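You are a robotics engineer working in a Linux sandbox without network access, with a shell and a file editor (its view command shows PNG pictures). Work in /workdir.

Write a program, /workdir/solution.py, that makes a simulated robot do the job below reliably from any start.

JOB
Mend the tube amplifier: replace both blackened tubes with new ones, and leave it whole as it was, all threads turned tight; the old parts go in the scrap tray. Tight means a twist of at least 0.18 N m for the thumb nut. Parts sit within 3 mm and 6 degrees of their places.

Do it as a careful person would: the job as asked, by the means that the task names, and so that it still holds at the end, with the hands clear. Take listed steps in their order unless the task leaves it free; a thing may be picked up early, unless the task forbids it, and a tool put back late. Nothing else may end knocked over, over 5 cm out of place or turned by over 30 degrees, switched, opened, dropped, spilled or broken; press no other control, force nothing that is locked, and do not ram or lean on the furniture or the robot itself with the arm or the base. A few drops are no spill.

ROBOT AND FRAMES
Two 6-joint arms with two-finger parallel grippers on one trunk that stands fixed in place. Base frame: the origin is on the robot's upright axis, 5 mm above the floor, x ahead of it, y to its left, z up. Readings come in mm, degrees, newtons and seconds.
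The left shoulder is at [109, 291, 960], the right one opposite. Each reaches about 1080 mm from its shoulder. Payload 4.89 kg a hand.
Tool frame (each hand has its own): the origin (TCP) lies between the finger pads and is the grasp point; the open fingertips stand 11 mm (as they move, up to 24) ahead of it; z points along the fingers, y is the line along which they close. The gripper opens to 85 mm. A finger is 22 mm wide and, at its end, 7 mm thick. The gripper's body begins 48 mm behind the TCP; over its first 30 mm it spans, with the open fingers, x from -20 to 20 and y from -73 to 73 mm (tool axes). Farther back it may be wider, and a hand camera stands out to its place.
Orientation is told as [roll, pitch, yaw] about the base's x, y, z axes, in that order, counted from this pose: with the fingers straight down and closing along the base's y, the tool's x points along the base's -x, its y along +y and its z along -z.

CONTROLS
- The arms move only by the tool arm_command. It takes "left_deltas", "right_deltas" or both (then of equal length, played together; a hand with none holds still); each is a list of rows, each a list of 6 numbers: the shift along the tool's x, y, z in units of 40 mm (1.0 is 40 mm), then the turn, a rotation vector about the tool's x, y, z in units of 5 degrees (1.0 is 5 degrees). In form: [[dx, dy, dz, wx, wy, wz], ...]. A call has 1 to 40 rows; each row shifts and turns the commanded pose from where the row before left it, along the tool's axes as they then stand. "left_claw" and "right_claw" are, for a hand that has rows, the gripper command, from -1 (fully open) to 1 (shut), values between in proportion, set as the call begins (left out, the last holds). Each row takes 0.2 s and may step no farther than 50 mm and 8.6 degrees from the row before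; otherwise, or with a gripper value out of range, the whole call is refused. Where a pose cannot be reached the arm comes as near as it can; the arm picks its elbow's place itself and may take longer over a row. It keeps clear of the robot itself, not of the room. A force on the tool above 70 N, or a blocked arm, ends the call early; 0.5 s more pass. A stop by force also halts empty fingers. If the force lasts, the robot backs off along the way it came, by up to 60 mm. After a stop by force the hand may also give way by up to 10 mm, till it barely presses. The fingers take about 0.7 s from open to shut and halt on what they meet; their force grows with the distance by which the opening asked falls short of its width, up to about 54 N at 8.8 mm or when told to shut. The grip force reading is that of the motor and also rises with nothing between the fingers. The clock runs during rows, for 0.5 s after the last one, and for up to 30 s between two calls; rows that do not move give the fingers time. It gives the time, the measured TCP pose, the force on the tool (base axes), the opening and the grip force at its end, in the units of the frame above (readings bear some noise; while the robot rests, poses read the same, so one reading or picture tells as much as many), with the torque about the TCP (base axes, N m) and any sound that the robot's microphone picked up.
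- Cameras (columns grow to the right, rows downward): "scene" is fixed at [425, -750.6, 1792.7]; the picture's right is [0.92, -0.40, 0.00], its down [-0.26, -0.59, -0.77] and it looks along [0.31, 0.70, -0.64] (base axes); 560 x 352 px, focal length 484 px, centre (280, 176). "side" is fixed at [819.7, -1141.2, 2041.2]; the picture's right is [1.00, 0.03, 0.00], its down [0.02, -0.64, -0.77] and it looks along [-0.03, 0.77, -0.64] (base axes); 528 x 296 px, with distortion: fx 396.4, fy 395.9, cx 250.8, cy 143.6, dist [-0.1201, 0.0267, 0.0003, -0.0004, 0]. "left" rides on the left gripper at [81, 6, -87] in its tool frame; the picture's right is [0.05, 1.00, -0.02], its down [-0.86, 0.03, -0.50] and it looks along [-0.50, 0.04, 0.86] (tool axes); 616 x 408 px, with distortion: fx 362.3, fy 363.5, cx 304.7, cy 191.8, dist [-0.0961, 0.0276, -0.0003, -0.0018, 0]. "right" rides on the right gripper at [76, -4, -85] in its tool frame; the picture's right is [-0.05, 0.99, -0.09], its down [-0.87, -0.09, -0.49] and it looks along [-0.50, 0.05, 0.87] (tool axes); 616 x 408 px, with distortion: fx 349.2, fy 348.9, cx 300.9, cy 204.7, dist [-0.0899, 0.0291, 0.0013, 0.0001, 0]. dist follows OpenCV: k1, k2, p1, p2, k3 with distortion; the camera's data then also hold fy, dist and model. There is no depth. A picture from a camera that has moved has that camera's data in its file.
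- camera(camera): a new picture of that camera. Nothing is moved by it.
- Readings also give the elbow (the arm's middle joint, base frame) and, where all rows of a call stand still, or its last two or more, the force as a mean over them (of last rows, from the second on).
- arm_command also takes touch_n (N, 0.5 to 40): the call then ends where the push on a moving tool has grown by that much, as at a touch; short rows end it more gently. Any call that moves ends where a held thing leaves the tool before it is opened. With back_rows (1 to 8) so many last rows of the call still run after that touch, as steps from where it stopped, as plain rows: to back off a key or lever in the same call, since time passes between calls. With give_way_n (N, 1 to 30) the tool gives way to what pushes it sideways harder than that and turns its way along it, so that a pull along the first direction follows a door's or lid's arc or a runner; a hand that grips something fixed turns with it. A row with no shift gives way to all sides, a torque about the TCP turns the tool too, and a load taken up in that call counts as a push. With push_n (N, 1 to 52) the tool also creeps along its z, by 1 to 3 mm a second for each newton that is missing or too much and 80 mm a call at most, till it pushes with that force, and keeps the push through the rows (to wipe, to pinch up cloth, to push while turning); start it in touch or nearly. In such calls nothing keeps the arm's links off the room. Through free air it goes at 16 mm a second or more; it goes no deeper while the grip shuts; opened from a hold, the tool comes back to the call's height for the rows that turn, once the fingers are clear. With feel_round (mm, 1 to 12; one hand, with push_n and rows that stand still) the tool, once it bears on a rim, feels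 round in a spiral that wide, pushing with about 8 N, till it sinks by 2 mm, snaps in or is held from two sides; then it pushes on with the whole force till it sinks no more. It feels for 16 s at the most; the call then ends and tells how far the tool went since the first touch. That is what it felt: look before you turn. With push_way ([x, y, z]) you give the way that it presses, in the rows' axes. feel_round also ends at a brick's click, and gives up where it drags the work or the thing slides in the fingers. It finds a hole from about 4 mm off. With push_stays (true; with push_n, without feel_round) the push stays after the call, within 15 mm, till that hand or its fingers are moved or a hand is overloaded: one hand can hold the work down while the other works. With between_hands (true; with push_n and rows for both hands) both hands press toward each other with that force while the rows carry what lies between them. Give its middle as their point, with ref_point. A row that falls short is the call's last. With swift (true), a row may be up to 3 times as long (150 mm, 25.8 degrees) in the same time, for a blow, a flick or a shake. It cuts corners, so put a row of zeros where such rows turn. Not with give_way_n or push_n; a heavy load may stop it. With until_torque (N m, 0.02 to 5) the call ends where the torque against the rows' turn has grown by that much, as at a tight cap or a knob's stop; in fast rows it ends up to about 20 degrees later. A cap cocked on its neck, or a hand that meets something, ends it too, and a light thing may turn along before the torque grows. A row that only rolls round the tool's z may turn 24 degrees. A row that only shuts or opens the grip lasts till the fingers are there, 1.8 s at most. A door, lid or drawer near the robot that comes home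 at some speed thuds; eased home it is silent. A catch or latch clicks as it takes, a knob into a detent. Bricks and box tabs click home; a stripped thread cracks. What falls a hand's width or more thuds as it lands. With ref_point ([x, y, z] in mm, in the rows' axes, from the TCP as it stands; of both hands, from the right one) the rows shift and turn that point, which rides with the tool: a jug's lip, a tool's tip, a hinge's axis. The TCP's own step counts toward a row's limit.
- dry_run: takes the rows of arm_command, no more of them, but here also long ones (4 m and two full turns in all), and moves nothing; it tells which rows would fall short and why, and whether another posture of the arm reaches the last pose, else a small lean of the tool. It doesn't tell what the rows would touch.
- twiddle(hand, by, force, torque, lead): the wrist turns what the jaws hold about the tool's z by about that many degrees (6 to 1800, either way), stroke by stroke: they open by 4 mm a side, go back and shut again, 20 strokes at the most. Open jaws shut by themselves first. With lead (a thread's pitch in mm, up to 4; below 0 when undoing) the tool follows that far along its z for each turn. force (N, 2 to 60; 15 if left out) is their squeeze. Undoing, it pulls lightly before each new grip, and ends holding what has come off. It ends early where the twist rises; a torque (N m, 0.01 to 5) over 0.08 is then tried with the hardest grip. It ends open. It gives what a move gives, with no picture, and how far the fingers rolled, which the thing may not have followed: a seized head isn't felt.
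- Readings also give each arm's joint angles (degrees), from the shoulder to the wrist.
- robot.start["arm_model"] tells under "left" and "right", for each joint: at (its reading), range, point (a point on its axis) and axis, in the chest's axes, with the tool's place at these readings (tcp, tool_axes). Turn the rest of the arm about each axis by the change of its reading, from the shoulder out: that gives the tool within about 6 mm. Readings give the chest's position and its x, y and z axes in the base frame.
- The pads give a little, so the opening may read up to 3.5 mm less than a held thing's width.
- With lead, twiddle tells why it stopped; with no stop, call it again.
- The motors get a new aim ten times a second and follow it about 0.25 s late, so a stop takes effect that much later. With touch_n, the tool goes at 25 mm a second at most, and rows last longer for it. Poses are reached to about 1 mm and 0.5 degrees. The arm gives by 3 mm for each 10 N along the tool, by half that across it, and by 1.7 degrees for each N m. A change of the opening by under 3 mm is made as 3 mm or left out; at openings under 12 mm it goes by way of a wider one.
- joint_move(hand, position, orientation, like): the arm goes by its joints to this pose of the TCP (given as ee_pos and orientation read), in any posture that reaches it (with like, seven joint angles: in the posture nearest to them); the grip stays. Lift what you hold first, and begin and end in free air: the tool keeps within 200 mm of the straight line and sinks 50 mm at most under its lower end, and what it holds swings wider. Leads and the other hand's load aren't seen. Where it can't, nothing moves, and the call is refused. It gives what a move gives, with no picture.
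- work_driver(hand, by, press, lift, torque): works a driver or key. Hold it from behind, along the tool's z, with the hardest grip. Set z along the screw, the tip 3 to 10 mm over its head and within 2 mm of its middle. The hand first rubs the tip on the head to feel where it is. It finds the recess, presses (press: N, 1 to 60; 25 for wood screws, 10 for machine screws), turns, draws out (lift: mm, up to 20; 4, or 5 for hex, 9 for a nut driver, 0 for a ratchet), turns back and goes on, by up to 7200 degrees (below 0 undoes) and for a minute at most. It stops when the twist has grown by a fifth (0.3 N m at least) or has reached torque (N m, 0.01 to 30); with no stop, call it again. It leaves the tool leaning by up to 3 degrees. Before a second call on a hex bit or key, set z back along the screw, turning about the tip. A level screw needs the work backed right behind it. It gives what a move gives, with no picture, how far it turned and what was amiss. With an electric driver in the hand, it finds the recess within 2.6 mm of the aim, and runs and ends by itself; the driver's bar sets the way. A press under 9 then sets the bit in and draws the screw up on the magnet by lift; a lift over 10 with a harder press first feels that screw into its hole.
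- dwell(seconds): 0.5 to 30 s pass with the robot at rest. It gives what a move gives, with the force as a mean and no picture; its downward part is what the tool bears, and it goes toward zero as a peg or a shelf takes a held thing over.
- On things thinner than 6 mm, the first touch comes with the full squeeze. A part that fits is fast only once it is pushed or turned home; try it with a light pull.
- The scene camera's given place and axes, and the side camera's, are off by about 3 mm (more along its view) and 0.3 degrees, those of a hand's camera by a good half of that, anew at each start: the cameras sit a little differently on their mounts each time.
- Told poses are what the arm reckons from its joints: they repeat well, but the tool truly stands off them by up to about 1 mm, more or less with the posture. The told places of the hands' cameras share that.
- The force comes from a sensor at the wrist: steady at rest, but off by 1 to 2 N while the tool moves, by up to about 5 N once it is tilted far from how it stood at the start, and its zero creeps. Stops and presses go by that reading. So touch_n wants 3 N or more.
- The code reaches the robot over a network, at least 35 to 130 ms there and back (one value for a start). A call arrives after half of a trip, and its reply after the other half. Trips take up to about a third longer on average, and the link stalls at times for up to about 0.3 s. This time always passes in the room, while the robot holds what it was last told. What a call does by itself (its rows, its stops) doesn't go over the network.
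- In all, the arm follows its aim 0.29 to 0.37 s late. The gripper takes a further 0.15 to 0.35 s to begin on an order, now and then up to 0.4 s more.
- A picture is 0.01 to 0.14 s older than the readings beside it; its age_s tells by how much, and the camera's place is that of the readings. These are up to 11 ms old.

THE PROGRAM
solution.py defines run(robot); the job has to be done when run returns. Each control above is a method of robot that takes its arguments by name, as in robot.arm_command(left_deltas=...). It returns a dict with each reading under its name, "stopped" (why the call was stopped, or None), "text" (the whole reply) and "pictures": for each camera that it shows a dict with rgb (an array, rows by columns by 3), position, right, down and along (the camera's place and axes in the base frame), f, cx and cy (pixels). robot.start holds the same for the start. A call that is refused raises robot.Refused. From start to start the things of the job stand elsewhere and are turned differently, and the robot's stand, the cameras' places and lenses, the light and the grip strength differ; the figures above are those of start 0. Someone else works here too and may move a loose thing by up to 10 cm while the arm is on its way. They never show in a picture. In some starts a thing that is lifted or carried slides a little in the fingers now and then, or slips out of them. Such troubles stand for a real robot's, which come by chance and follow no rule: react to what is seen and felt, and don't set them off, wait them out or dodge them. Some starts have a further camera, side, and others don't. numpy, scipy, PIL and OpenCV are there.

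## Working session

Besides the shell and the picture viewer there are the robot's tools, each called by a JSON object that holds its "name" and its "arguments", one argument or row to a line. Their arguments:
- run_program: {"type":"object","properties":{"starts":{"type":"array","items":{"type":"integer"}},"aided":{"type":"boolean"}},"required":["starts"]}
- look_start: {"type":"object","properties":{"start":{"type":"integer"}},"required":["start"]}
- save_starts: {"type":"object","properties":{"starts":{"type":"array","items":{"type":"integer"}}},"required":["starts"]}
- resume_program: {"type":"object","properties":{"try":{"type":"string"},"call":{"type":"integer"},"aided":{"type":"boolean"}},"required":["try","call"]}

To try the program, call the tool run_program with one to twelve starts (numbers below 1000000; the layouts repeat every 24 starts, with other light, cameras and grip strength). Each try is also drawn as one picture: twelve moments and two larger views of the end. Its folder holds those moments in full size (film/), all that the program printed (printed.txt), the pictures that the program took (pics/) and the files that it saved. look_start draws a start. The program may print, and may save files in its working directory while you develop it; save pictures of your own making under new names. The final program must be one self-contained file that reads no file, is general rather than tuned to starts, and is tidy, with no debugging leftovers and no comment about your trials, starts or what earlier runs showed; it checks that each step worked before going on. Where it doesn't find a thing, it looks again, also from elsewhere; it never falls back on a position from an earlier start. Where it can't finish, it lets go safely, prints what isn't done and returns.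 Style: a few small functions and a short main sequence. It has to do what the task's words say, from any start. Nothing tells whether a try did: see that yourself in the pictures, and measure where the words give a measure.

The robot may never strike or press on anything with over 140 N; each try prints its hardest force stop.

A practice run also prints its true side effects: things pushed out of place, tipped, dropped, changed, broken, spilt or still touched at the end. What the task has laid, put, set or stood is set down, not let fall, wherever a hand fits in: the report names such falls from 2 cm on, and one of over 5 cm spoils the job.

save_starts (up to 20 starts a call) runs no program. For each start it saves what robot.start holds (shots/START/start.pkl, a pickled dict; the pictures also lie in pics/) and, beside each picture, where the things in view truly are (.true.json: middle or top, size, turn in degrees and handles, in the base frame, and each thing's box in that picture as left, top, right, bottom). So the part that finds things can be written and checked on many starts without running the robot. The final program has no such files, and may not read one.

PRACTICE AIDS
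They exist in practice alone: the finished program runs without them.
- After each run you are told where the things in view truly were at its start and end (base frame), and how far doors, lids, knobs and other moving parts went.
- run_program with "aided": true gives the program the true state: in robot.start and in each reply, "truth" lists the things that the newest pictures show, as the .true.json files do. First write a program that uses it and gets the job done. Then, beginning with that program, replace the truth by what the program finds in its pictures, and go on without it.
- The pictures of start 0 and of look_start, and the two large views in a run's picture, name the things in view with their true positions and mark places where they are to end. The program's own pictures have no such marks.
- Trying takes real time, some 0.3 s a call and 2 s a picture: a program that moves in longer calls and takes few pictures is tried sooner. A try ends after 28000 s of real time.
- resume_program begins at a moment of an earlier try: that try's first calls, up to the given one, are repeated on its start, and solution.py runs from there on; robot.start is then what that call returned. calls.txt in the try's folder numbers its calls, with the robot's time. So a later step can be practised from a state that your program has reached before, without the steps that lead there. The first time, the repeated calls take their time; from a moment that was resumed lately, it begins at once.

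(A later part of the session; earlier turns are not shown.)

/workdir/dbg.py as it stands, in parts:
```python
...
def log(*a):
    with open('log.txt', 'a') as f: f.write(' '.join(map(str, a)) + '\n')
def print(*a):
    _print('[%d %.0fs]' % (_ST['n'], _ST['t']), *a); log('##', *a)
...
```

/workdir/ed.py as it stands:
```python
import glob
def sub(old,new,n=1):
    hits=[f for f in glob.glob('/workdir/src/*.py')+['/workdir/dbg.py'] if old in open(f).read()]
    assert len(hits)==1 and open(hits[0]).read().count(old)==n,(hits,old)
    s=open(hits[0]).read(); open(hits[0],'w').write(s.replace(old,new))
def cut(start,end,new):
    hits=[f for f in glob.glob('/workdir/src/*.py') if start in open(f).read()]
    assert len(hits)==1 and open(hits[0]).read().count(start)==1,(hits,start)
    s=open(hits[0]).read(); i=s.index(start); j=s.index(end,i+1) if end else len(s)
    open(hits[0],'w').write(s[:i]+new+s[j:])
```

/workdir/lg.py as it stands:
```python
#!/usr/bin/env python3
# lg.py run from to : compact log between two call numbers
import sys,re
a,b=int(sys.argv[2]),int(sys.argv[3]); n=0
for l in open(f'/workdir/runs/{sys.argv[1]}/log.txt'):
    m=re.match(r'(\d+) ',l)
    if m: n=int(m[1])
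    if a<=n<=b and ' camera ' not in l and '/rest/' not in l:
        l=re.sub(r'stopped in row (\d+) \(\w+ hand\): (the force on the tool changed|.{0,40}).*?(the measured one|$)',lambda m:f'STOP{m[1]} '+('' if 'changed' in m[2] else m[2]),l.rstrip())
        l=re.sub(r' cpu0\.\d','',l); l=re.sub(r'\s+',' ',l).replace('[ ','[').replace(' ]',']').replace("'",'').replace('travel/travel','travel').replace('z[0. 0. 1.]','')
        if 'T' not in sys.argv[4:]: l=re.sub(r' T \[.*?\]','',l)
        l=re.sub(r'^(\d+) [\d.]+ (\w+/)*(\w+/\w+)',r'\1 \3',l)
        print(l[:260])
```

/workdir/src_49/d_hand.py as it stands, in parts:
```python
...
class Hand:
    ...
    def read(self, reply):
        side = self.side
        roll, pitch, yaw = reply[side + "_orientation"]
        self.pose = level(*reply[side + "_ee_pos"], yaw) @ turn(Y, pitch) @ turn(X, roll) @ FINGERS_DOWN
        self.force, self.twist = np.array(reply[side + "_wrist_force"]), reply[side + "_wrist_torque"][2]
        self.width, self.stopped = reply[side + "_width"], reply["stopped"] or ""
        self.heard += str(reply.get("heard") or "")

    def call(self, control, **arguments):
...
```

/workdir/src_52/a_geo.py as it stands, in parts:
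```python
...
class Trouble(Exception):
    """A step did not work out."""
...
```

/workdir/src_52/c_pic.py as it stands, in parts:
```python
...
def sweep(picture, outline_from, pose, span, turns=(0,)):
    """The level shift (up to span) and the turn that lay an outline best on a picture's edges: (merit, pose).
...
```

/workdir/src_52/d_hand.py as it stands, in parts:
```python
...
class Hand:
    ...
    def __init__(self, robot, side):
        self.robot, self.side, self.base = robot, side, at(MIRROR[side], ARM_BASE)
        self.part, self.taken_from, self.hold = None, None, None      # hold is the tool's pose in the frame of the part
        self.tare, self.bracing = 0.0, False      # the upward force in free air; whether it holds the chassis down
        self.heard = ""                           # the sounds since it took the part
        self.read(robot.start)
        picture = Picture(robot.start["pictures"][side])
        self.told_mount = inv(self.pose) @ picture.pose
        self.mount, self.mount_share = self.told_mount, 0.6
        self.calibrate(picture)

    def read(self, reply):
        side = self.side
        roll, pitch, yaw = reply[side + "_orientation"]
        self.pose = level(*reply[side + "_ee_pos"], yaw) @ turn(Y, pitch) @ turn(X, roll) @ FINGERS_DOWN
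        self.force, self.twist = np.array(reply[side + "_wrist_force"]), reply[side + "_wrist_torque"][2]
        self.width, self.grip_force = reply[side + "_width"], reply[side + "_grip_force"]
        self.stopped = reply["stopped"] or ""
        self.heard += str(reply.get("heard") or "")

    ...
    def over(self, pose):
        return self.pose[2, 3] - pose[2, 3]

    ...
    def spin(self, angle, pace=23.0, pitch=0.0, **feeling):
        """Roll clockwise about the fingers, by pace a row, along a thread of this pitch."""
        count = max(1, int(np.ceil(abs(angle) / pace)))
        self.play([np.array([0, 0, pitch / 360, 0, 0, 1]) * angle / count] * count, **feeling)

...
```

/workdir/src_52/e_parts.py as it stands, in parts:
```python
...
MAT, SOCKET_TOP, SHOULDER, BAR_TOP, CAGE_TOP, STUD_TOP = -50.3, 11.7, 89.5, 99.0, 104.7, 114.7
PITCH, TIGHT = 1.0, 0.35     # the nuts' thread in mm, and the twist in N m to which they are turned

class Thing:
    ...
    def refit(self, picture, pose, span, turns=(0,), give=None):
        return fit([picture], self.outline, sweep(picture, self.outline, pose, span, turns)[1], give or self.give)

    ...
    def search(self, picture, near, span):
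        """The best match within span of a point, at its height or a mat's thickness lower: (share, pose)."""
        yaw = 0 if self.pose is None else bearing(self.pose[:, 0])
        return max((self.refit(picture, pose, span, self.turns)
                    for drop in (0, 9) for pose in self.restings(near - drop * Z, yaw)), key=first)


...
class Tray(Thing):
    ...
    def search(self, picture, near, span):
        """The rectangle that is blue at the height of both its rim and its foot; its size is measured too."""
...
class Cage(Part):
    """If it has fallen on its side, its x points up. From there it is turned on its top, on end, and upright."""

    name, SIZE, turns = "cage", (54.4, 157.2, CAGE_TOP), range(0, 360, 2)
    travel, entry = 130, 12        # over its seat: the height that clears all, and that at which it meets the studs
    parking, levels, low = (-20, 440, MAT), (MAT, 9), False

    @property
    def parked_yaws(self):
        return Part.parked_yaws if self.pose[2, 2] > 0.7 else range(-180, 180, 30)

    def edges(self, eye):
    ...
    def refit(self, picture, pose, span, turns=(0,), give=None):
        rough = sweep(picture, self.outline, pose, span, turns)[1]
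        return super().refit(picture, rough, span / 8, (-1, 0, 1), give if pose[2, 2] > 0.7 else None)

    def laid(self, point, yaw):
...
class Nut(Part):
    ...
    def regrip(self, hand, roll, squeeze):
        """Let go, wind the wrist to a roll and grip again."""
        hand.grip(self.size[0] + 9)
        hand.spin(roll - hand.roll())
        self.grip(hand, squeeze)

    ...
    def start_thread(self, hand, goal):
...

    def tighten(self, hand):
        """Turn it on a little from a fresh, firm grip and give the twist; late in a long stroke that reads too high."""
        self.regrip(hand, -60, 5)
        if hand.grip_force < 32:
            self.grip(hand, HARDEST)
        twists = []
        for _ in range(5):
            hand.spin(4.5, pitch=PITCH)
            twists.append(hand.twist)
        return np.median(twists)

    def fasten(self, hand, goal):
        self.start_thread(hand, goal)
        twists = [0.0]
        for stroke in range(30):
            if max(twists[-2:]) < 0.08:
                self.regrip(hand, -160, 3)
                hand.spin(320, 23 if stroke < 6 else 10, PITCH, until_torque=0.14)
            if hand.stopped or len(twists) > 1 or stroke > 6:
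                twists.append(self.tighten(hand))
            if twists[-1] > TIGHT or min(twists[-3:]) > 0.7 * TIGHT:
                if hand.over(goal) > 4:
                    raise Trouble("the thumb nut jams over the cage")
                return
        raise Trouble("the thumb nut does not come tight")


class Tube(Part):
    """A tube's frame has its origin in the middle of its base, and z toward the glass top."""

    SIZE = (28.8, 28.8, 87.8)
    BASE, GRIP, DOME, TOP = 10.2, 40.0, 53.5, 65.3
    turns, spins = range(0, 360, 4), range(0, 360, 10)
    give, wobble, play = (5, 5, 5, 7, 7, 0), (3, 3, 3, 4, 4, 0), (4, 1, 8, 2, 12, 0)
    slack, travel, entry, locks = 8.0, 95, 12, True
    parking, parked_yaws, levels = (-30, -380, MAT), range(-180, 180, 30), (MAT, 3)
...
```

```bash
cd /workdir && cat > /tmp/e.py <<'EOF'
import sys; sys.path.insert(0,'/workdir')
from ed import *
cut('''    def tighten(self, hand):''','''class Tube(Part):''','''    def tighten(self, hand):
        """Turn it on by one of its eight flats, or till it is tight, and give the second highest twist on the way.

        The stroke is short and the grip moderate, since otherwise the fingers chatter and the twist reads too high.
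        """
        self.regrip(hand, -60, 440 / hand.strength)
        twists = [0.0, 0.0]
        while len(twists) < 12 and twists[-2] <= TIGHT:
            hand.spin(4.5, pitch=PITCH)
            twists = sorted([*twists, hand.twist])
        return twists[-2]

    def fasten(self, hand, goal):
        """Run it down in long, light strokes, and tighten it once it resists."""
        self.start_thread(hand, goal)
        twists = [0.0]
        for stroke in range(24):
            if twists[-1] < 0.12:
                self.regrip(hand, -160, 3)
                hand.spin(320, 23 if stroke < 6 else 10, PITCH, until_torque=0.14)
            if hand.stopped or len(twists) > 1 or stroke > 6:
                twists.append(self.tighten(hand))
            if twists[-1] > TIGHT or min(twists[-2:]) > 0.65 * TIGHT:
                if hand.over(goal) > 4:
                    raise Trouble("the thumb nut jams over the cage")
                return
        raise Trouble("the thumb nut does not come tight")


''')
sub('PITCH, TIGHT = 1.0, 0.35 ','PITCH, TIGHT = 1.0, 0.42 ')
sub('''        self.width, self.grip_force = reply[side + "_width"], reply[side + "_grip_force"]
        self.stopped = reply["stopped"] or ""
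''','''        self.width, self.stopped = reply[side + "_width"], reply["stopped"] or ""
        self.strength = max(self.strength, reply[side + "_grip_force"])
''')
sub('''        self.heard = ""                           # the sounds since it took the part
''','''        self.heard, self.strength = "", 30.0      # the sounds since it took the part; its hardest grip so far, in N
''')
sub('''        rough = sweep(picture, self.outline, pose, span, turns)[1]
        return super().refit(picture, rough, span / 8, (-1, 0, 1), give if pose[2, 2] > 0.7 else None)
''','''        """Upright it looks the same either way round; then it is taken to have turned the least."""
        upright = pose[2, 2] > 0.7
        rough = sweep(picture, self.outline, pose, span, [a for a in turns if abs(a) <= 90 or not upright])[1]
        return super().refit(picture, rough, span / 8, (-1, 0, 1), give if upright else None)
''')
sub('''(54.4, 157.2, CAGE_TOP), range(0, 360, 2)''','''(54.4, 157.2, CAGE_TOP), range(-180, 180, 2)''')
EOF
python3 /tmp/e.py; for s in 143 155 156 157 158 159 160 163 164 166 167; do python3 - <<EOF
import re
g=[(float(re.search(r' g (\S+)',l)[1]),l.split()[2]) for l in open('runs/052_start$s/log.txt') if ' g ' in l and ' l ' in l]
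print($s,max(g)[0],max(g)[1][-22:],max(x for x in g if 'regrip' in x[1])[0],end='; ')
EOF
done; echo; ./lg.py 052_start156 368 384 | cut -c1-160;  ./lg.py 052_start158 99 112 | cut -c1-160; ./lg.py 052_start158 254 279 | grep -v chassis | cut -c1-160
```

```text
143 88.7 take/grasp/grip/grip 88.0; 155 46.0 fasten/relax/rise/move 45.7; 156 49.3 park/take/loosen/spin 49.2; 157 60.4 put/fasten/grip/grip 59.9; 158 82.4 /is_anchored/rise/move 82.0; 159 91.4 fasten/relax/rise/move 91.0; 160 58.1 /is_anchored/rise/move 57.9; 163 43.2 ut/fasten/tighten/spin 43.1; 164 91.3 oosen/regrip/grip/grip 91.3; 166 77.2 mount/put/fasten/press 76.5; 167 68.0 /is_anchored/rise/move 67.7; 
 refit retainer bar 0.79 [763.5 324.4 903.1] y0.5 
==== STEP 11 mount cage call 368 t 843.8
369 view/travel l 20 W85.0 -> [756.4 342.8 994.] [0.1 -0.1 -54.3] F [-0.5 -0.1 0.] w 85.1 g 0.1
371 view/travel l 15 W85.0 -> [759.5 325.9 992.7] [0. 0. 55.6] F [-0.6 -0.2 0.3] w 85.1 g 0.1
 refit chassis 0.79 [763.6 325.3 802.3] y0.8 
 refit chassis 0.83 [763.8 325.4 802.3] y0.8 
 measure_chassis [763.7 325.3 802.3] y0.8  cpu1.5
 plan cage -0.6 left slant 0 take [-0.1 -0.1 -37.5] put [0. 0. 87.5] at [763.7 325.3 908.5] y0.8 
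373 approach/travel l 15 W67.2 -> [732. 780.6 923.] [-0.1 -0.1 1.] F [-0.6 -0.4 0.6] w 67.2 g 0.0
 refit cage 0.92 [733.9 780.8 848.3] y-89.2 
 plan cage -0.6 left slant 0 take [-0.1 -0.1 -37.4] put [0. 0. 87.5] at [763.7 325.3 908.5] y0.8 
375 grasp/travel l 3 W67.2 -> [734.5 780.9 883.1] [0. -0.1 1.] F [0. -0.2 0.6] w 67.2 g 0.0
376 grasp/lower l 11 {touch_n: 4} -> [733.2 781. 848.7] [-0.4 0.2 0.6] F [-0.9 0. 0.8] w 67.2 g 0.2
377 settle/move l 2 -> [734.4 780.3 848.4] [0.1 -0.1 0.6] F [-0.8 -0.1 0.5] w 67.2 g 0.1
378 settle/move l 2 -> [733.5 780.6 847.6] [-0.4 0.2 1.1] F [-0.7 -0.3 0.5] w 67.2 g 0.1
379 settle/move l 2 -> [733.8 781.5 848.5] [0. -0.1 1.1] F [-0.2 -0.4 0.] w 67.2 g 0.1
380 grip/grip l 1 W48.2 -> [733.8 781.5 848.5] [0. -0.1 1.1] F [0. -0.4 -0.1] w 48.3 g 0.0
## Trying anew, as the fingers have missed the cage
381 recover/grip l 1 W52.3 -> [733.8 781.5 848.5] [0. -0.1 1.1] F [-0.1 -0.5 0.] w 52.5 g 0.0
382 rise/move l 5 -> [734.1 781. 893.9] [0.1 -0.1 1.1] F [-0.1 -0.4 -0.1] w 52.5 g 0.0
384 view/travel l 11 W85.0 -> [756.7 343.2 991.6] [-0.2 0. -54.2] F [-0.3 -0.3 1.2] w 85.1 g 0.1
99 rise/move l 9 {touch_n: 5} -> [812.9 279.5 948.9] [0. 0.2 159.3] F [0.3 -0.5 -0.2] w 24.8 g 30.8
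100 rise/move l 7 {touch_n: 9} -> [812.4 280.4 978.9] [0. 0.2 159.3] F [0.6 -0.2 -0.4] w 24.8 g 30.7
 take part in tool [-0.1 -0. 12.8] y90.0 z[0. 0. -1.]
101 put/travel l 26 -> [905.5 633. 821.2] [0.3 0.1 -15.2] F [0.2 -0.4 -0.1] w 23.2 g 4.4
 check_hold False 0.16 part in tool [-0.1 -0. 12.8] y90.0 z[0. 0. -1.]
103 put/move l 2 -> [905.5 632.9 821.3] [0. 0.5 -15.2] F [-0.1 -0.8 0.1] w 20.0 g 0.0 STOP1 the held thing left the tool; the comman
## Trying anew, as STOP1 the held thing left the tool; the comman
104 release/grip l 1 W32.6 -> [905.5 632.9 821.3] [0. 0.5 -15.2] F [0. -0.8 -0.3] w 32.8 g 0.1
105 rise/move l 4 -> [905.6 632.8 861.2] [0. 0.5 -15.2] F [0.2 0. 0.4] w 32.8 g 0.0
106 release/move l 3 -> [905.8 632.7 896.7] [0. 0.5 -15.2] F [0.2 -0.5 0.1] w 32.8 g 0.0
107 view/travel l 5 W85.0 -> [863.2 642.8 996.4] [-0.3 -0.1 -15.1] F [0.2 -0.7 -0.3] w 84.8 g 0.0
 spot thumb nut 0.87 [904.8 631.9 763.4] y-75.2 z[-0.02 0.01 1.] cpu1.8
 refit thumb nut 0.09 [902. 631.1 795.8] y-105.2 z[-0.01 0. -1.]
 refit thumb nut 0.16 [902.3 632.1 808.5] y66.8 z[0.01 -0. 1.]
 plan thumb nut -0.8 left slant 0 take [0.9 -0.7 -38.3] put [0. -0. -38.3] at [906.6 633. 768.8] y74.6 
110 approach/travel l 18 W37.6 -> [903. 632.8 851.1] [0.3 -1. -15.3] F [-0.1 -0.6 -0.5] w 38.0 g 0.1
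 refit thumb nut 0.44 [905.9 631.6 750.5] y104.8 z[0.02 -0.01 -1.]
 refit thumb nut 0.74 [905.1 631.9 763.9] y-75.2 z[-0.02 0.01 1.]
 plan thumb nut -0.8 left slant 0 take [0.9 -0.7 -38.3] put [0. -0. -38.3] at [906.6 633. 768.8] y74.6 
112 grasp/travel l 3 W37.6 -> [905. 632. 811.4] [0. -1.4 -15.2] F [0.4 -0.3 -0.5] w 38.0 g 0.1
 check_hold True 0.81 part in tool [19.5 -0.1 48.4] y0.0 z[-0.45 0. -0.89] cpu1.1
255 put/move l 2 -> [775.2 209.1 843.] [-0.3 37.2 -14.8] F [-1.7 -1.1 -0.9] w 29.2 g 48.4
256 put/lower l 27 {touch_n: 4} -> [773.7 208.9 803.] [0.5 38.1 -14.3] F [-1.7 -1.2 0.5] w 29.2 g 48.3 STOP14 
257 release/grip l 1 W36.2 -> [774.3 209.3 803.5] [0.5 38. -14.3] F [-1.6 -1.5 -0.4] w 36.5 g 0.2
258 rise/move l 4 -> [774.4 209.1 843.] [0.5 37.1 -14.4] F [-1.8 -1.5 -0.9] w 36.5 g 0.0
259 release/move l 3 -> [793. 204.4 872.2] [0.2 31.4 -14.2] F [-1.3 -1. -0.7] w 36.5 g 0.1
 refit blackened tube 0.44 [722.7 240.5 777.9] y166.2 z[0.87 -0.26 0.42]
## Trying anew, as there is no clear way for the left hand
261 recover/grip l 1 W40.5 -> [792.9 204.4 872.4] [-0.3 31. -14.4] F [-1.5 -0.9 -0.6] w 40.5 g 0.1
262 rise/move l 4 -> [792.3 204.3 917.4] [-0.2 29. -14.4] F [-1. -0.7 -0.4] w 40.5 g 0.1
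264 view/travel l 13 W85.0 -> [677.1 167.3 956.8] [0. -0.1 -15.5] F [-0.1 0. -0.4] w 85.2 g 0.0
 spot blackened tube 0.90 [718.2 157.9 770.] y-13.9 z[0.97 -0.25 -0.01] cpu2.1
 refit blackened tube 0.90 [718. 157.9 770.3] y-14.1 z[0.97 -0.25 -0.01]
266 view/travel l 9 W85.0 -> [824.5 362.1 997.2] [-0.1 -0.2 -70.] F [-0.5 -0.7 0.1] w 85.2 g 0.1
268 view/travel l 15 W85.0 -> [822.1 338.8 997.3] [0.2 -0.2 39.4] F [-0.1 0.2 0.3] w 85.2 g 0.1
 plan blackened tube -4.9 left slant 55 take [-9.5 9.1 0.4] put [34.5 -6.4 170.8] at [771.7 209.8 776.8] y-14.3 z[-0.97 0.25 0.]
270 approach/travel l 10 W37.2 -> [773.2 201. 886.9] [9.2 9.5 -8.8] F [0.1 -0.1 0.5] w 37.5 g 0.1
 refit blackened tube 0.55 [739.5 234.8 783.] y164.2 z[0.87 -0.27 0.42]
 plan blackened tube -5.8 left slant 55 take [-9.2 9.8 -3.4] put [34.5 -6.4 170.8] at [771.7 209.8 776.8] y-14.3 z[-0.97 0.25 0.]
272 grasp/travel l 3 W37.2 -> [777. 219.8 853.1] [9.2 9.6 -11.7] F [0.1 -0.4 1.] w 37.5 g 0.0
273 grasp/lower l 24 {touch_n: 4} -> [776.8 220.5 814.2] [9.2 9.6 -11.7] F [-0.1 -0.5 1.4] w 38.0 g 0.3 STOP16 
274 settle/move l 2 -> [777. 219.7 816.] [9.2 9.6 -11.7] F [0. -0.1 0.5] w 37.5 g 0.0
275 settle/move l 2 -> [777. 220.8 816.2] [9.2 10. -12.1] F [0.3 -0.6 -0.2] w 37.5 g 0.0
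276 settle/move l 2 -> [777.7 220. 817.4] [9.2 10. -12.1] F [-0.2 -0.2 -0.1] w 37.5 g 0.1
277 grip/grip l 1 W22.2 -> [777.7 220.1 817.4] [9.2 10. -11.6] F [0. -0.1 0.] w 21.5 g 0.1
## Trying anew, as the fingers have missed the blackened tube
278 recover/grip l 1 W25.5 -> [777.7 220.1 817.4] [9.2 10. -11.6] F [0.1 -0.2 0.1] w 25.5 g 0.0
279 rise/move l 4 -> [777.4 220.1 861.6] [9.2 10. -11.6] F [0.3 -0.5 0.3] w 25.5 g 0.1
```

```bash
cd /workdir && wc -l src/*
```

```text
   94 src/a_geo.py
   96 src/b_arm.py
  211 src/c_pic.py
  206 src/d_hand.py
  483 src/e_parts.py
  299 src/f_bench.py
  202 src/g_moves.py
  108 src/z_main.py
 1699 total
```

```bash
cd /workdir && cat src/a_geo.py src/b_arm.py src/c_pic.py
```

```text
"""Mend the tube amplifier: open it, swap both blackened tubes and close it again.

Lengths are in mm and angles in degrees.  A pose is a 4 x 4 matrix in the base frame.
"""
from contextlib import suppress
from functools import lru_cache
from itertools import product
from operator import itemgetter

import cv2
import numpy as np
from scipy import ndimage
from scipy.optimize import least_squares
from scipy.spatial.transform import Rotation

X, Y, Z = np.eye(3)


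class Trouble(Exception):
    """A step did not work out."""


# ---------------------------------------------------------------- geometry

def unit(v):
    return v / np.linalg.norm(v, axis=-1, keepdims=True)


def shift(x=0.0, y=0.0, z=0.0):
    pose = np.eye(4)
    pose[:3, 3] = x, y, z
    return pose


def turn(axis, angle):
    pose = np.eye(4)
    pose[:3, :3] = cv2.Rodrigues(np.radians(angle) * np.asarray(axis, float))[0]
    return pose


def frame(origin, y, z):
    """The pose at origin with this z axis, and its y axis as near to y as can be."""
    z = unit(z)
    x = unit(np.cross(y, z))
    pose = shift(*origin)
    pose[:3, :3] = np.column_stack([x, np.cross(z, x), z])
    return pose


def level(x, y, z, yaw=0.0):
    return shift(x, y, z) @ turn(Z, yaw)


def inv(pose):
    return np.linalg.inv(pose)


def at(pose, points=(0.0, 0.0, 0.0)):
    """Points of a pose's frame in the base frame; without points, its origin."""
    return np.asarray(points, float) @ pose[:3, :3].T + pose[:3, 3]


def bearing(v):
    return np.degrees(np.arctan2(v[1], v[0]))


def apart(a, b):
    return np.linalg.norm(at(a) - at(b))


def nudged(pose, step):
    """The pose after a shift (step[:3]) and a turn (step[3:6]) along its own axes."""
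    return pose @ shift(*step[:3]) @ turn(step[3:6], 1.0)


def step_between(a, b):
    change = inv(a) @ b
    return np.r_[at(change), Rotation.from_matrix(change[:3, :3]).as_rotvec(degrees=True)]


def straight(start, end, stride):
    """Poses from start to end that lie at most stride and 7 degrees apart."""
    step = step_between(start, end)
    count = int(max(np.linalg.norm(step[:3]) / stride, np.linalg.norm(step[3:]) / 7)) + 1
    return [nudged(start, step * (i + 1) / count) for i in range(count)]


def lattice(*ticks):
    return np.array(list(product(*ticks)), float)


FINGERS_DOWN = turn(Y, 180)

first = itemgetter(0)

# ---------------------------------------------------------------- arm model

ARM_BASE = np.array([60.0, 420.0, 960.0])     # of the left arm; the right one mirrors it
ARM_LENGTH, WRIST_ASIDE, WRIST_LINK, HAND_LENGTH = 815.0, 134.0, 100.0, 242.2
ROLL_LIMIT = 171.0
MIRROR = {"left": np.eye(4), "right": np.diag([1.0, -1.0, 1.0, 1.0])}


def posture_of(side, pose):
    """A tool pose as (swing of the arm, wrist's reach, wrist's height, pitch, side lean, roll)."""
    pose = MIRROR[side] @ pose @ MIRROR[side]
    wrist = at(pose, [0, 0, -HAND_LENGTH]) - ARM_BASE
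    swing = bearing(wrist) + np.degrees(np.arcsin(min(1.0, WRIST_ASIDE / np.hypot(*wrist[:2]))))
    back = turn(Z, -swing)
    local, wrist = back @ pose, at(back, wrist)
    pitch, lean = np.arctan2(local[0, 2], -local[2, 2]), np.arcsin(np.clip(local[1, 2], -1, 1))
    roll = np.arctan2(-local[1, 0], local[1, 1])
    return np.array([swing, wrist[0] - WRIST_LINK * np.cos(pitch), wrist[2] - WRIST_LINK * np.sin(pitch),
                     *np.degrees([pitch, lean, roll])])


def wrist_of(posture):
    swing, reach, height, pitch = posture[:4]
    return level(*ARM_BASE, swing) @ shift(reach, -WRIST_ASIDE, height) @ turn(Y, -pitch)


def pose_of(side, posture):
    hand = wrist_of(posture) @ shift(WRIST_LINK) @ turn(X, posture[4]) @ turn(Z, posture[5])
    return MIRROR[side] @ hand @ FINGERS_DOWN @ shift(z=HAND_LENGTH) @ MIRROR[side]


def reaches(side, pose):
    reach, height, pitch, lean, roll = posture_of(side, pose)[1:]
    return (250 < np.hypot(reach, height) < ARM_LENGTH and -50 < pitch < 66 and abs(lean) < 62
            and abs(roll) < ROLL_LIMIT)


def fingertip(width):
    """How far the fingertips stand ahead of the TCP at this opening."""
    return np.sqrt(57.5 ** 2 - (width / 2 - 5.5) ** 2) - 33.2


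def beads(start, end, radius, count):
    """A row of balls (x, y, z, radius)."""
    return np.linspace([*start, radius], [*end, radius], count)


def placed(pose, balls):
    return np.column_stack([at(pose, balls[:, :3]), balls[:, 3]])


PALM = np.vstack([beads((0, 0, -105), (0, 0, -262), 43, 7), beads((50, 0, -120), (88, 0, -104), 25, 3),
                  beads((0, -45, -75), (0, 45, -75), 21, 6)])


@lru_cache(maxsize=None)
def finger_balls(width):
    """Balls that fill the fingers and their links at this opening, in the tool frame."""
    tip, pad, rows = fingertip(width), width / 2, []
    for x, y in product((-1, 0, 1), (-1, 1)):
        rows += [beads((7.8 * x, y * (pad + 3.4), tip - 3), (7.8 * x, y * (pad + 3.4), tip - 35), 3.4, 7),
                 beads((5 * x, y * (pad + 9), tip - 9), (5 * x, y * (pad + 10.5), tip - 38), 3.7, 6),
                 beads((6 * x, y * (pad + 12), tip - 45), (6 * x, y * (pad + 19), tip - 48), 7.5, 2),
                 beads((12 * x, y * (pad + 8), tip - 45), (12 * x, y * 14, -75), 7.5, 4),
                 beads((6 * x, y * (pad + 25), tip - 51), (3 * x, y * 62, -76), 8, 4)]
    return np.vstack(rows)


def arm_balls(side, posture):
    """Balls round the wrist and the end of the forearm, with a margin, in the base frame."""
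    wrist = wrist_of(posture)
    links = np.vstack([beads((0, 0, 0), (100, 0, 0), 62, 4), beads((0, 0, 0), (0, 135, 0), 63, 5)])
    slope = np.degrees(np.arctan2(posture[2], posture[1])
                       - np.arccos(min(1.0, np.hypot(*posture[1:3]) / ARM_LENGTH)))
    forearm = wrist @ turn(Y, posture[3] - slope)
    return placed(MIRROR[side], np.vstack([placed(wrist, links),
                                           placed(forearm, beads((25, 127, 0), (-245, 127, 0), 61, 9))]))


def block(pose, low, high, radius=0.0):
    """A solid: the box between two corners in a pose's frame, grown by a radius."""
    low, high = np.array(low, float), np.array(high, float)
    return inv(pose @ shift(*(low + high) / 2)), (high - low) / 2, radius


def gaps(points, solids):
    """How far each point lies from the nearest solid."""
    intos, halves, radii = map(np.array, zip(*solids))
    beyond = np.abs(points @ intos[:, :3, :3].transpose(0, 2, 1) + intos[:, None, :3, 3]) - halves[:, None]
    outside = np.linalg.norm(np.maximum(beyond, 0), axis=2) + np.minimum(beyond.max(axis=2), 0)
    return (outside - radii[:, None]).min(axis=0)


def clearance(balls, solids):
    return (gaps(balls[:, :3], solids) - balls[:, 3]).min()


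# ---------------------------------------------------------------- pictures

class Picture:
    """A camera's picture with the geometry to measure in it."""

    def __init__(self, shot):
        self.rgb = cv2.GaussianBlur(np.asarray(shot["rgb"], np.float32), (0, 0), 0.7)
        self.pose = frame(shot["position"], np.array(shot["down"]), np.array(shot["along"]))
        self.focal, self.centre = np.array([shot["f"], shot.get("fy", shot["f"])]), [shot["cx"], shot["cy"]]
        self.dist = shot.get("dist", np.zeros(5))

    def pixels(self, points):
        local = at(inv(self.pose), points)
        depth = np.maximum(local[..., 2], 1.0)
        x, y = local[..., 0] / depth, local[..., 1] / depth
        k1, k2, p1, p2, k3 = self.dist
        r2 = np.minimum(x * x + y * y, 2.0)
        radial = 1 + r2 * (k1 + r2 * (k2 + r2 * k3)) + np.clip(2 * (p1 * y + p2 * x), -0.1, 0.1)
        return np.stack([x * radial + p2 * r2, y * radial + p1 * r2], axis=-1) * self.focal + self.centre

    def pitch(self, point):
        """The size of a pixel at a point."""
        return np.linalg.norm(point - at(self.pose)) / self.focal[0]

    def sample(self, pixels):
        """The colours at these pixels; NaN where nothing is seen."""
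        places = [pixels[..., 1], pixels[..., 0]]
        return np.stack([ndimage.map_coordinates(self.rgb[..., c], places, order=1, cval=np.nan)
                         for c in range(3)], axis=-1)

    def colours(self, points):
        return self.sample(self.pixels(points))

    def plan(self, centre, span, cell):
        """The points of a level square grid round centre, and the colours seen at them."""
        ticks = np.arange(-round(span / cell), round(span / cell) + 1) * cell
        grid = np.stack(np.meshgrid(ticks, ticks, [0.0], indexing="ij"), axis=-1)[:, :, 0] + centre
        return grid, self.colours(grid)

    def blot(self, balls):
        """Leave out what these balls cover."""
        for ball, pixel in zip(balls, self.pixels(balls[:, :3])):
            if np.abs(pixel).max() < 2000:
                radius = int((ball[3] + 1.5) / self.pitch(ball[:3]))
                cv2.circle(self.rgb, pixel.astype(int).tolist(), radius, [np.nan] * 3, -1)


def triangulate(pictures, sightings):
    """The point where the lines of sight meet; sightings holds a point on each of them."""
    eyes = np.array([at(picture.pose) for picture in pictures])
    across = [np.eye(3) - np.outer(ray, ray) for ray in unit(sightings - eyes)]
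    return np.linalg.solve(sum(across), sum(a @ eye for a, eye in zip(across, eyes)))


def darkness(rgb):
    return -np.log(np.clip(rgb.mean(axis=-1), 60, 170))


def blueness(rgb):
    return np.log((rgb[..., 2] + 15) / (rgb[..., :2].mean(axis=-1) + 15))


def redness(rgb):
    return np.log((rgb[..., 0] + 20) / (rgb[..., 1] + 20))


def yellowness(rgb):
    return np.log((rgb[..., 1] + 15) / (rgb[..., 2] + 15))


def blur(values, sigma):
    """A Gaussian mean that leaves out NaN."""
    known = np.isfinite(values)
    total, weight = (cv2.GaussianBlur(a.astype(np.float32), (0, 0), sigma) for a in (np.nan_to_num(values), known))
    return np.where(known, total / np.maximum(weight, 1e-6), np.nan)


def spots(picture, centre, span, radius, feature, count):
    """The places at centre's height where a patch of this radius stands out most by a feature."""
    grid, rgb = picture.plan(centre, span, radius / 6)
    excess = np.nan_to_num(blur(feature(rgb), 3.2) - blur(feature(rgb), 7.0))
    peaks = (excess == ndimage.maximum_filter(excess, 11)) & (excess > 0.03)
    return grid[peaks][np.argsort(-excess[peaks])[:count]]


def contrast(picture, values, bodies, margin):
    """How clearly the silhouette of some convex bodies stands out in a picture's values from a margin round it."""
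    outlines = [picture.pixels(body) for body in bodies]
    rim, corners = int(margin / picture.pitch(bodies[0][0])) + 2, np.vstack(outlines)
    box = [corners.min(axis=0) - rim - 1, corners.max(axis=0) + rim + 2]
    low, high = np.clip(box, 0, values.shape[::-1]).astype(int)
    share = min(1.0, np.prod(high - low) / np.prod(np.ptp(corners, axis=0) + 2 * rim))
    if share < 0.3:
        return 0.0
    values = values[low[1]:high[1], low[0]:high[0]]
    inside = np.zeros(values.shape, np.uint8)
    for outline in outlines:
        cv2.fillConvexPoly(inside, cv2.convexHull(((outline - low) * 16).astype(np.int32)), 1, shift=4)
    around = cv2.dilate(inside, np.ones((2 * rim + 1,) * 2, np.uint8)) - inside
    means, spreads = np.transpose([np.ravel(cv2.meanStdDev(values, mask=mask)) for mask in (inside, around)])
    return share * around.any() * max(0.0, means[0] - means[1]) / np.sqrt(spreads @ spreads + 0.02)


def climb(merit, pose, stride, angle):
    """Improve a level pose by ever smaller shifts and turns: (merit, pose)."""
    best, steps = merit(pose), np.diag([stride] * 3 + [angle] * 3)[[0, 1, 5]]
    for size in (1, 0.5, 0.25, 0.12):
        before = None
        while best != before:
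            before = best
            for step in np.vstack([steps, -steps]) * size:
                best, pose = max((best, pose), (merit(nudged(pose, step)), nudged(pose, step)), key=first)
    return best, pose


# ---------------------------------------------------------------- outlines

# An outline is an array of short strokes (n x 2 points) that lie along a thing's edges.

def line(start, end, count):
    points = np.linspace(start, end, count + 1)
    return np.stack([points[:-1], points[1:]], axis=1)


def circle(radius, z=0.0, y=0.0, count=24):
    angles, radius = line(0, 2 * np.pi, count), radius / np.cos(np.pi / count)
    return np.stack([radius * np.cos(angles), radius * np.sin(angles) + y, np.full_like(angles, z)], axis=-1)


def rectangle(width, length, corner=4.0):
    x, y = width / 2, length / 2
    half = np.vstack([line((x, corner - y, 0), (x, y - corner, 0), int(length / 6)),
                      line((corner - x, y, 0), (x - corner, y, 0), int(width / 3))])
    return np.vstack([half, -half])


def near_half(eye, rim):
    return rim[unit(rim.mean(axis=1)[:, :2]) @ eye[:2] > 0.15 * np.hypot(*eye[:2])]


def flanks(eye, radius, low, high, count, y=0.0):
    """The sides of an upright cylinder as seen from a point."""
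    x = radius * min(0.9, radius / np.hypot(eye[0], eye[1] - y))
    side = line((x, np.sqrt(radius ** 2 - x ** 2), low), (x, np.sqrt(radius ** 2 - x ** 2), high), count)
    return at(level(0, y, 0, bearing(eye - y * Y)), np.vstack([side, side * [1, -1, 1]]))


def sweep(picture, outline_from, pose, span, turns=(0,)):
    """The level shift (up to span) and the turn that lay an outline best on a picture's edges: (merit, pose).

    outline_from(eye) gives the outline in its own frame as it is seen from a point.
    """
    eye, centre = at(picture.pose), at(pose)
    cell = max(picture.pitch(centre), span / 130)
    poses = [shift(*centre) @ turn(Z, angle) @ shift(*-centre) @ pose for angle in turns]
    rays = [at(p, outline_from(at(inv(p), eye))) - eye for p in poses]
    flats = [(eye - centre + ray * (centre - eye)[2] / ray[..., 2:])[..., :2] / cell for ray in rays]
    rim, reach = min(400, int(np.abs(np.vstack(flats)).max()) + 1), int(span / cell)
    slopes = np.gradient(np.sqrt(picture.plan(centre, (rim + reach) * cell, cell)[1]), axis=(0, 1))
    edges = np.array([np.linalg.norm(slopes[1] * np.cos(a) - slopes[0] * np.sin(a), axis=-1)
                      for a in np.radians(range(0, 180, 15))], np.float32)
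    edges = ndimage.gaussian_filter(np.sqrt(np.minimum(np.nan_to_num(edges), 1.2)), (0, 0.8, 0.8))
    edges -= 0.7 * edges.mean(axis=0)
    found = []
    for turned, flat in zip(poses, flats):
        ways = np.round(bearing((flat[:, 1] - flat[:, 0]).T) / 15).astype(int) % 12
        cells = np.clip(np.round(flat.mean(axis=1)).astype(int) + rim, 0, 2 * rim)
        merit = sum(edges[way, i:i + 2 * reach + 1, j:j + 2 * reach + 1] for way, (i, j) in zip(ways, cells))
        best = np.array(np.unravel_index(merit.argmax(), merit.shape))
        found.append((merit.max() / len(flat), shift(*(best - reach) * cell) @ turned))
    return max(found, key=first)


def nearest_edges(picture, outline, reach):
    """For each stroke the best edge within reach: its pixel, its normal and a weight, NaN where it is not in view."""
    ends = picture.pixels(outline)
    middles, normals = ends.mean(axis=1), unit((ends[:, 1] - ends[:, 0])[:, ::-1] * [1, -1] + 1e-9)
    span = max(2.5, reach / picture.pitch(outline.mean(axis=(0, 1))))
    offsets = np.arange(-int(4 * span) - 4, int(4 * span) + 5) / 4
    light = picture.sample(middles[:, None] + offsets[:, None] * normals[:, None]) ** 2
    tones = light / (light.mean(axis=1, keepdims=True) + 100) ** 0.75 / 4
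    strength = ndimage.gaussian_filter1d(np.linalg.norm(tones[:, 8:] - tones[:, :-8], axis=-1), 1.5, axis=1)
    peaks = (strength[:, 1:-1] > strength[:, :-2]) & (strength[:, 1:-1] >= strength[:, 2:])
    merit = peaks * np.sqrt(strength[:, 1:-1]) * np.exp(-0.7 * (offsets[5:-5] / span) ** 2)
    pixels = middles + offsets[5:-5][merit.argmax(axis=1), None] * normals
    return pixels, normals, np.clip((merit.max(axis=1) - 0.45) / 0.7, 0, 1)


def fit(pictures, outline_from, pose, give, reaches=(2.5, 2.0, 1.2, 0.8), in_view=0.7):
    """Fit a pose to the edges in the pictures: (share of the outline that lies on edges, pose).

    give tells how far the pose may be off along and about each of its axes, in_view how much of it should show.
    """
    start, values = pose, np.zeros(6)
    for reach in reaches:
        outlines = [outline_from(at(inv(pose), at(picture.pose))) for picture in pictures]
        pixels, normals, weights = map(np.concatenate, zip(*(
            nearest_edges(picture, at(pose, outline), reach) for picture, outline in zip(pictures, outlines))))

        def misses(v):
            drawn = [picture.pixels(at(nudged(start, v * give), outline.mean(axis=1)))
                     for picture, outline in zip(pictures, outlines)]
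            return ((np.vstack(drawn) - pixels) * normals).sum(axis=1)

        values = least_squares(lambda v: np.r_[misses(v) * np.nan_to_num(weights), np.tile(v, 16) / 2], values,
                               loss="cauchy", f_scale=reach).x
        pose = nudged(start, values * give)
    hits = (np.abs(misses(values)) < 1.3) * np.nan_to_num(weights)
    return hits.sum() / max(np.isfinite(weights).sum(), in_view * len(weights)), pose
```

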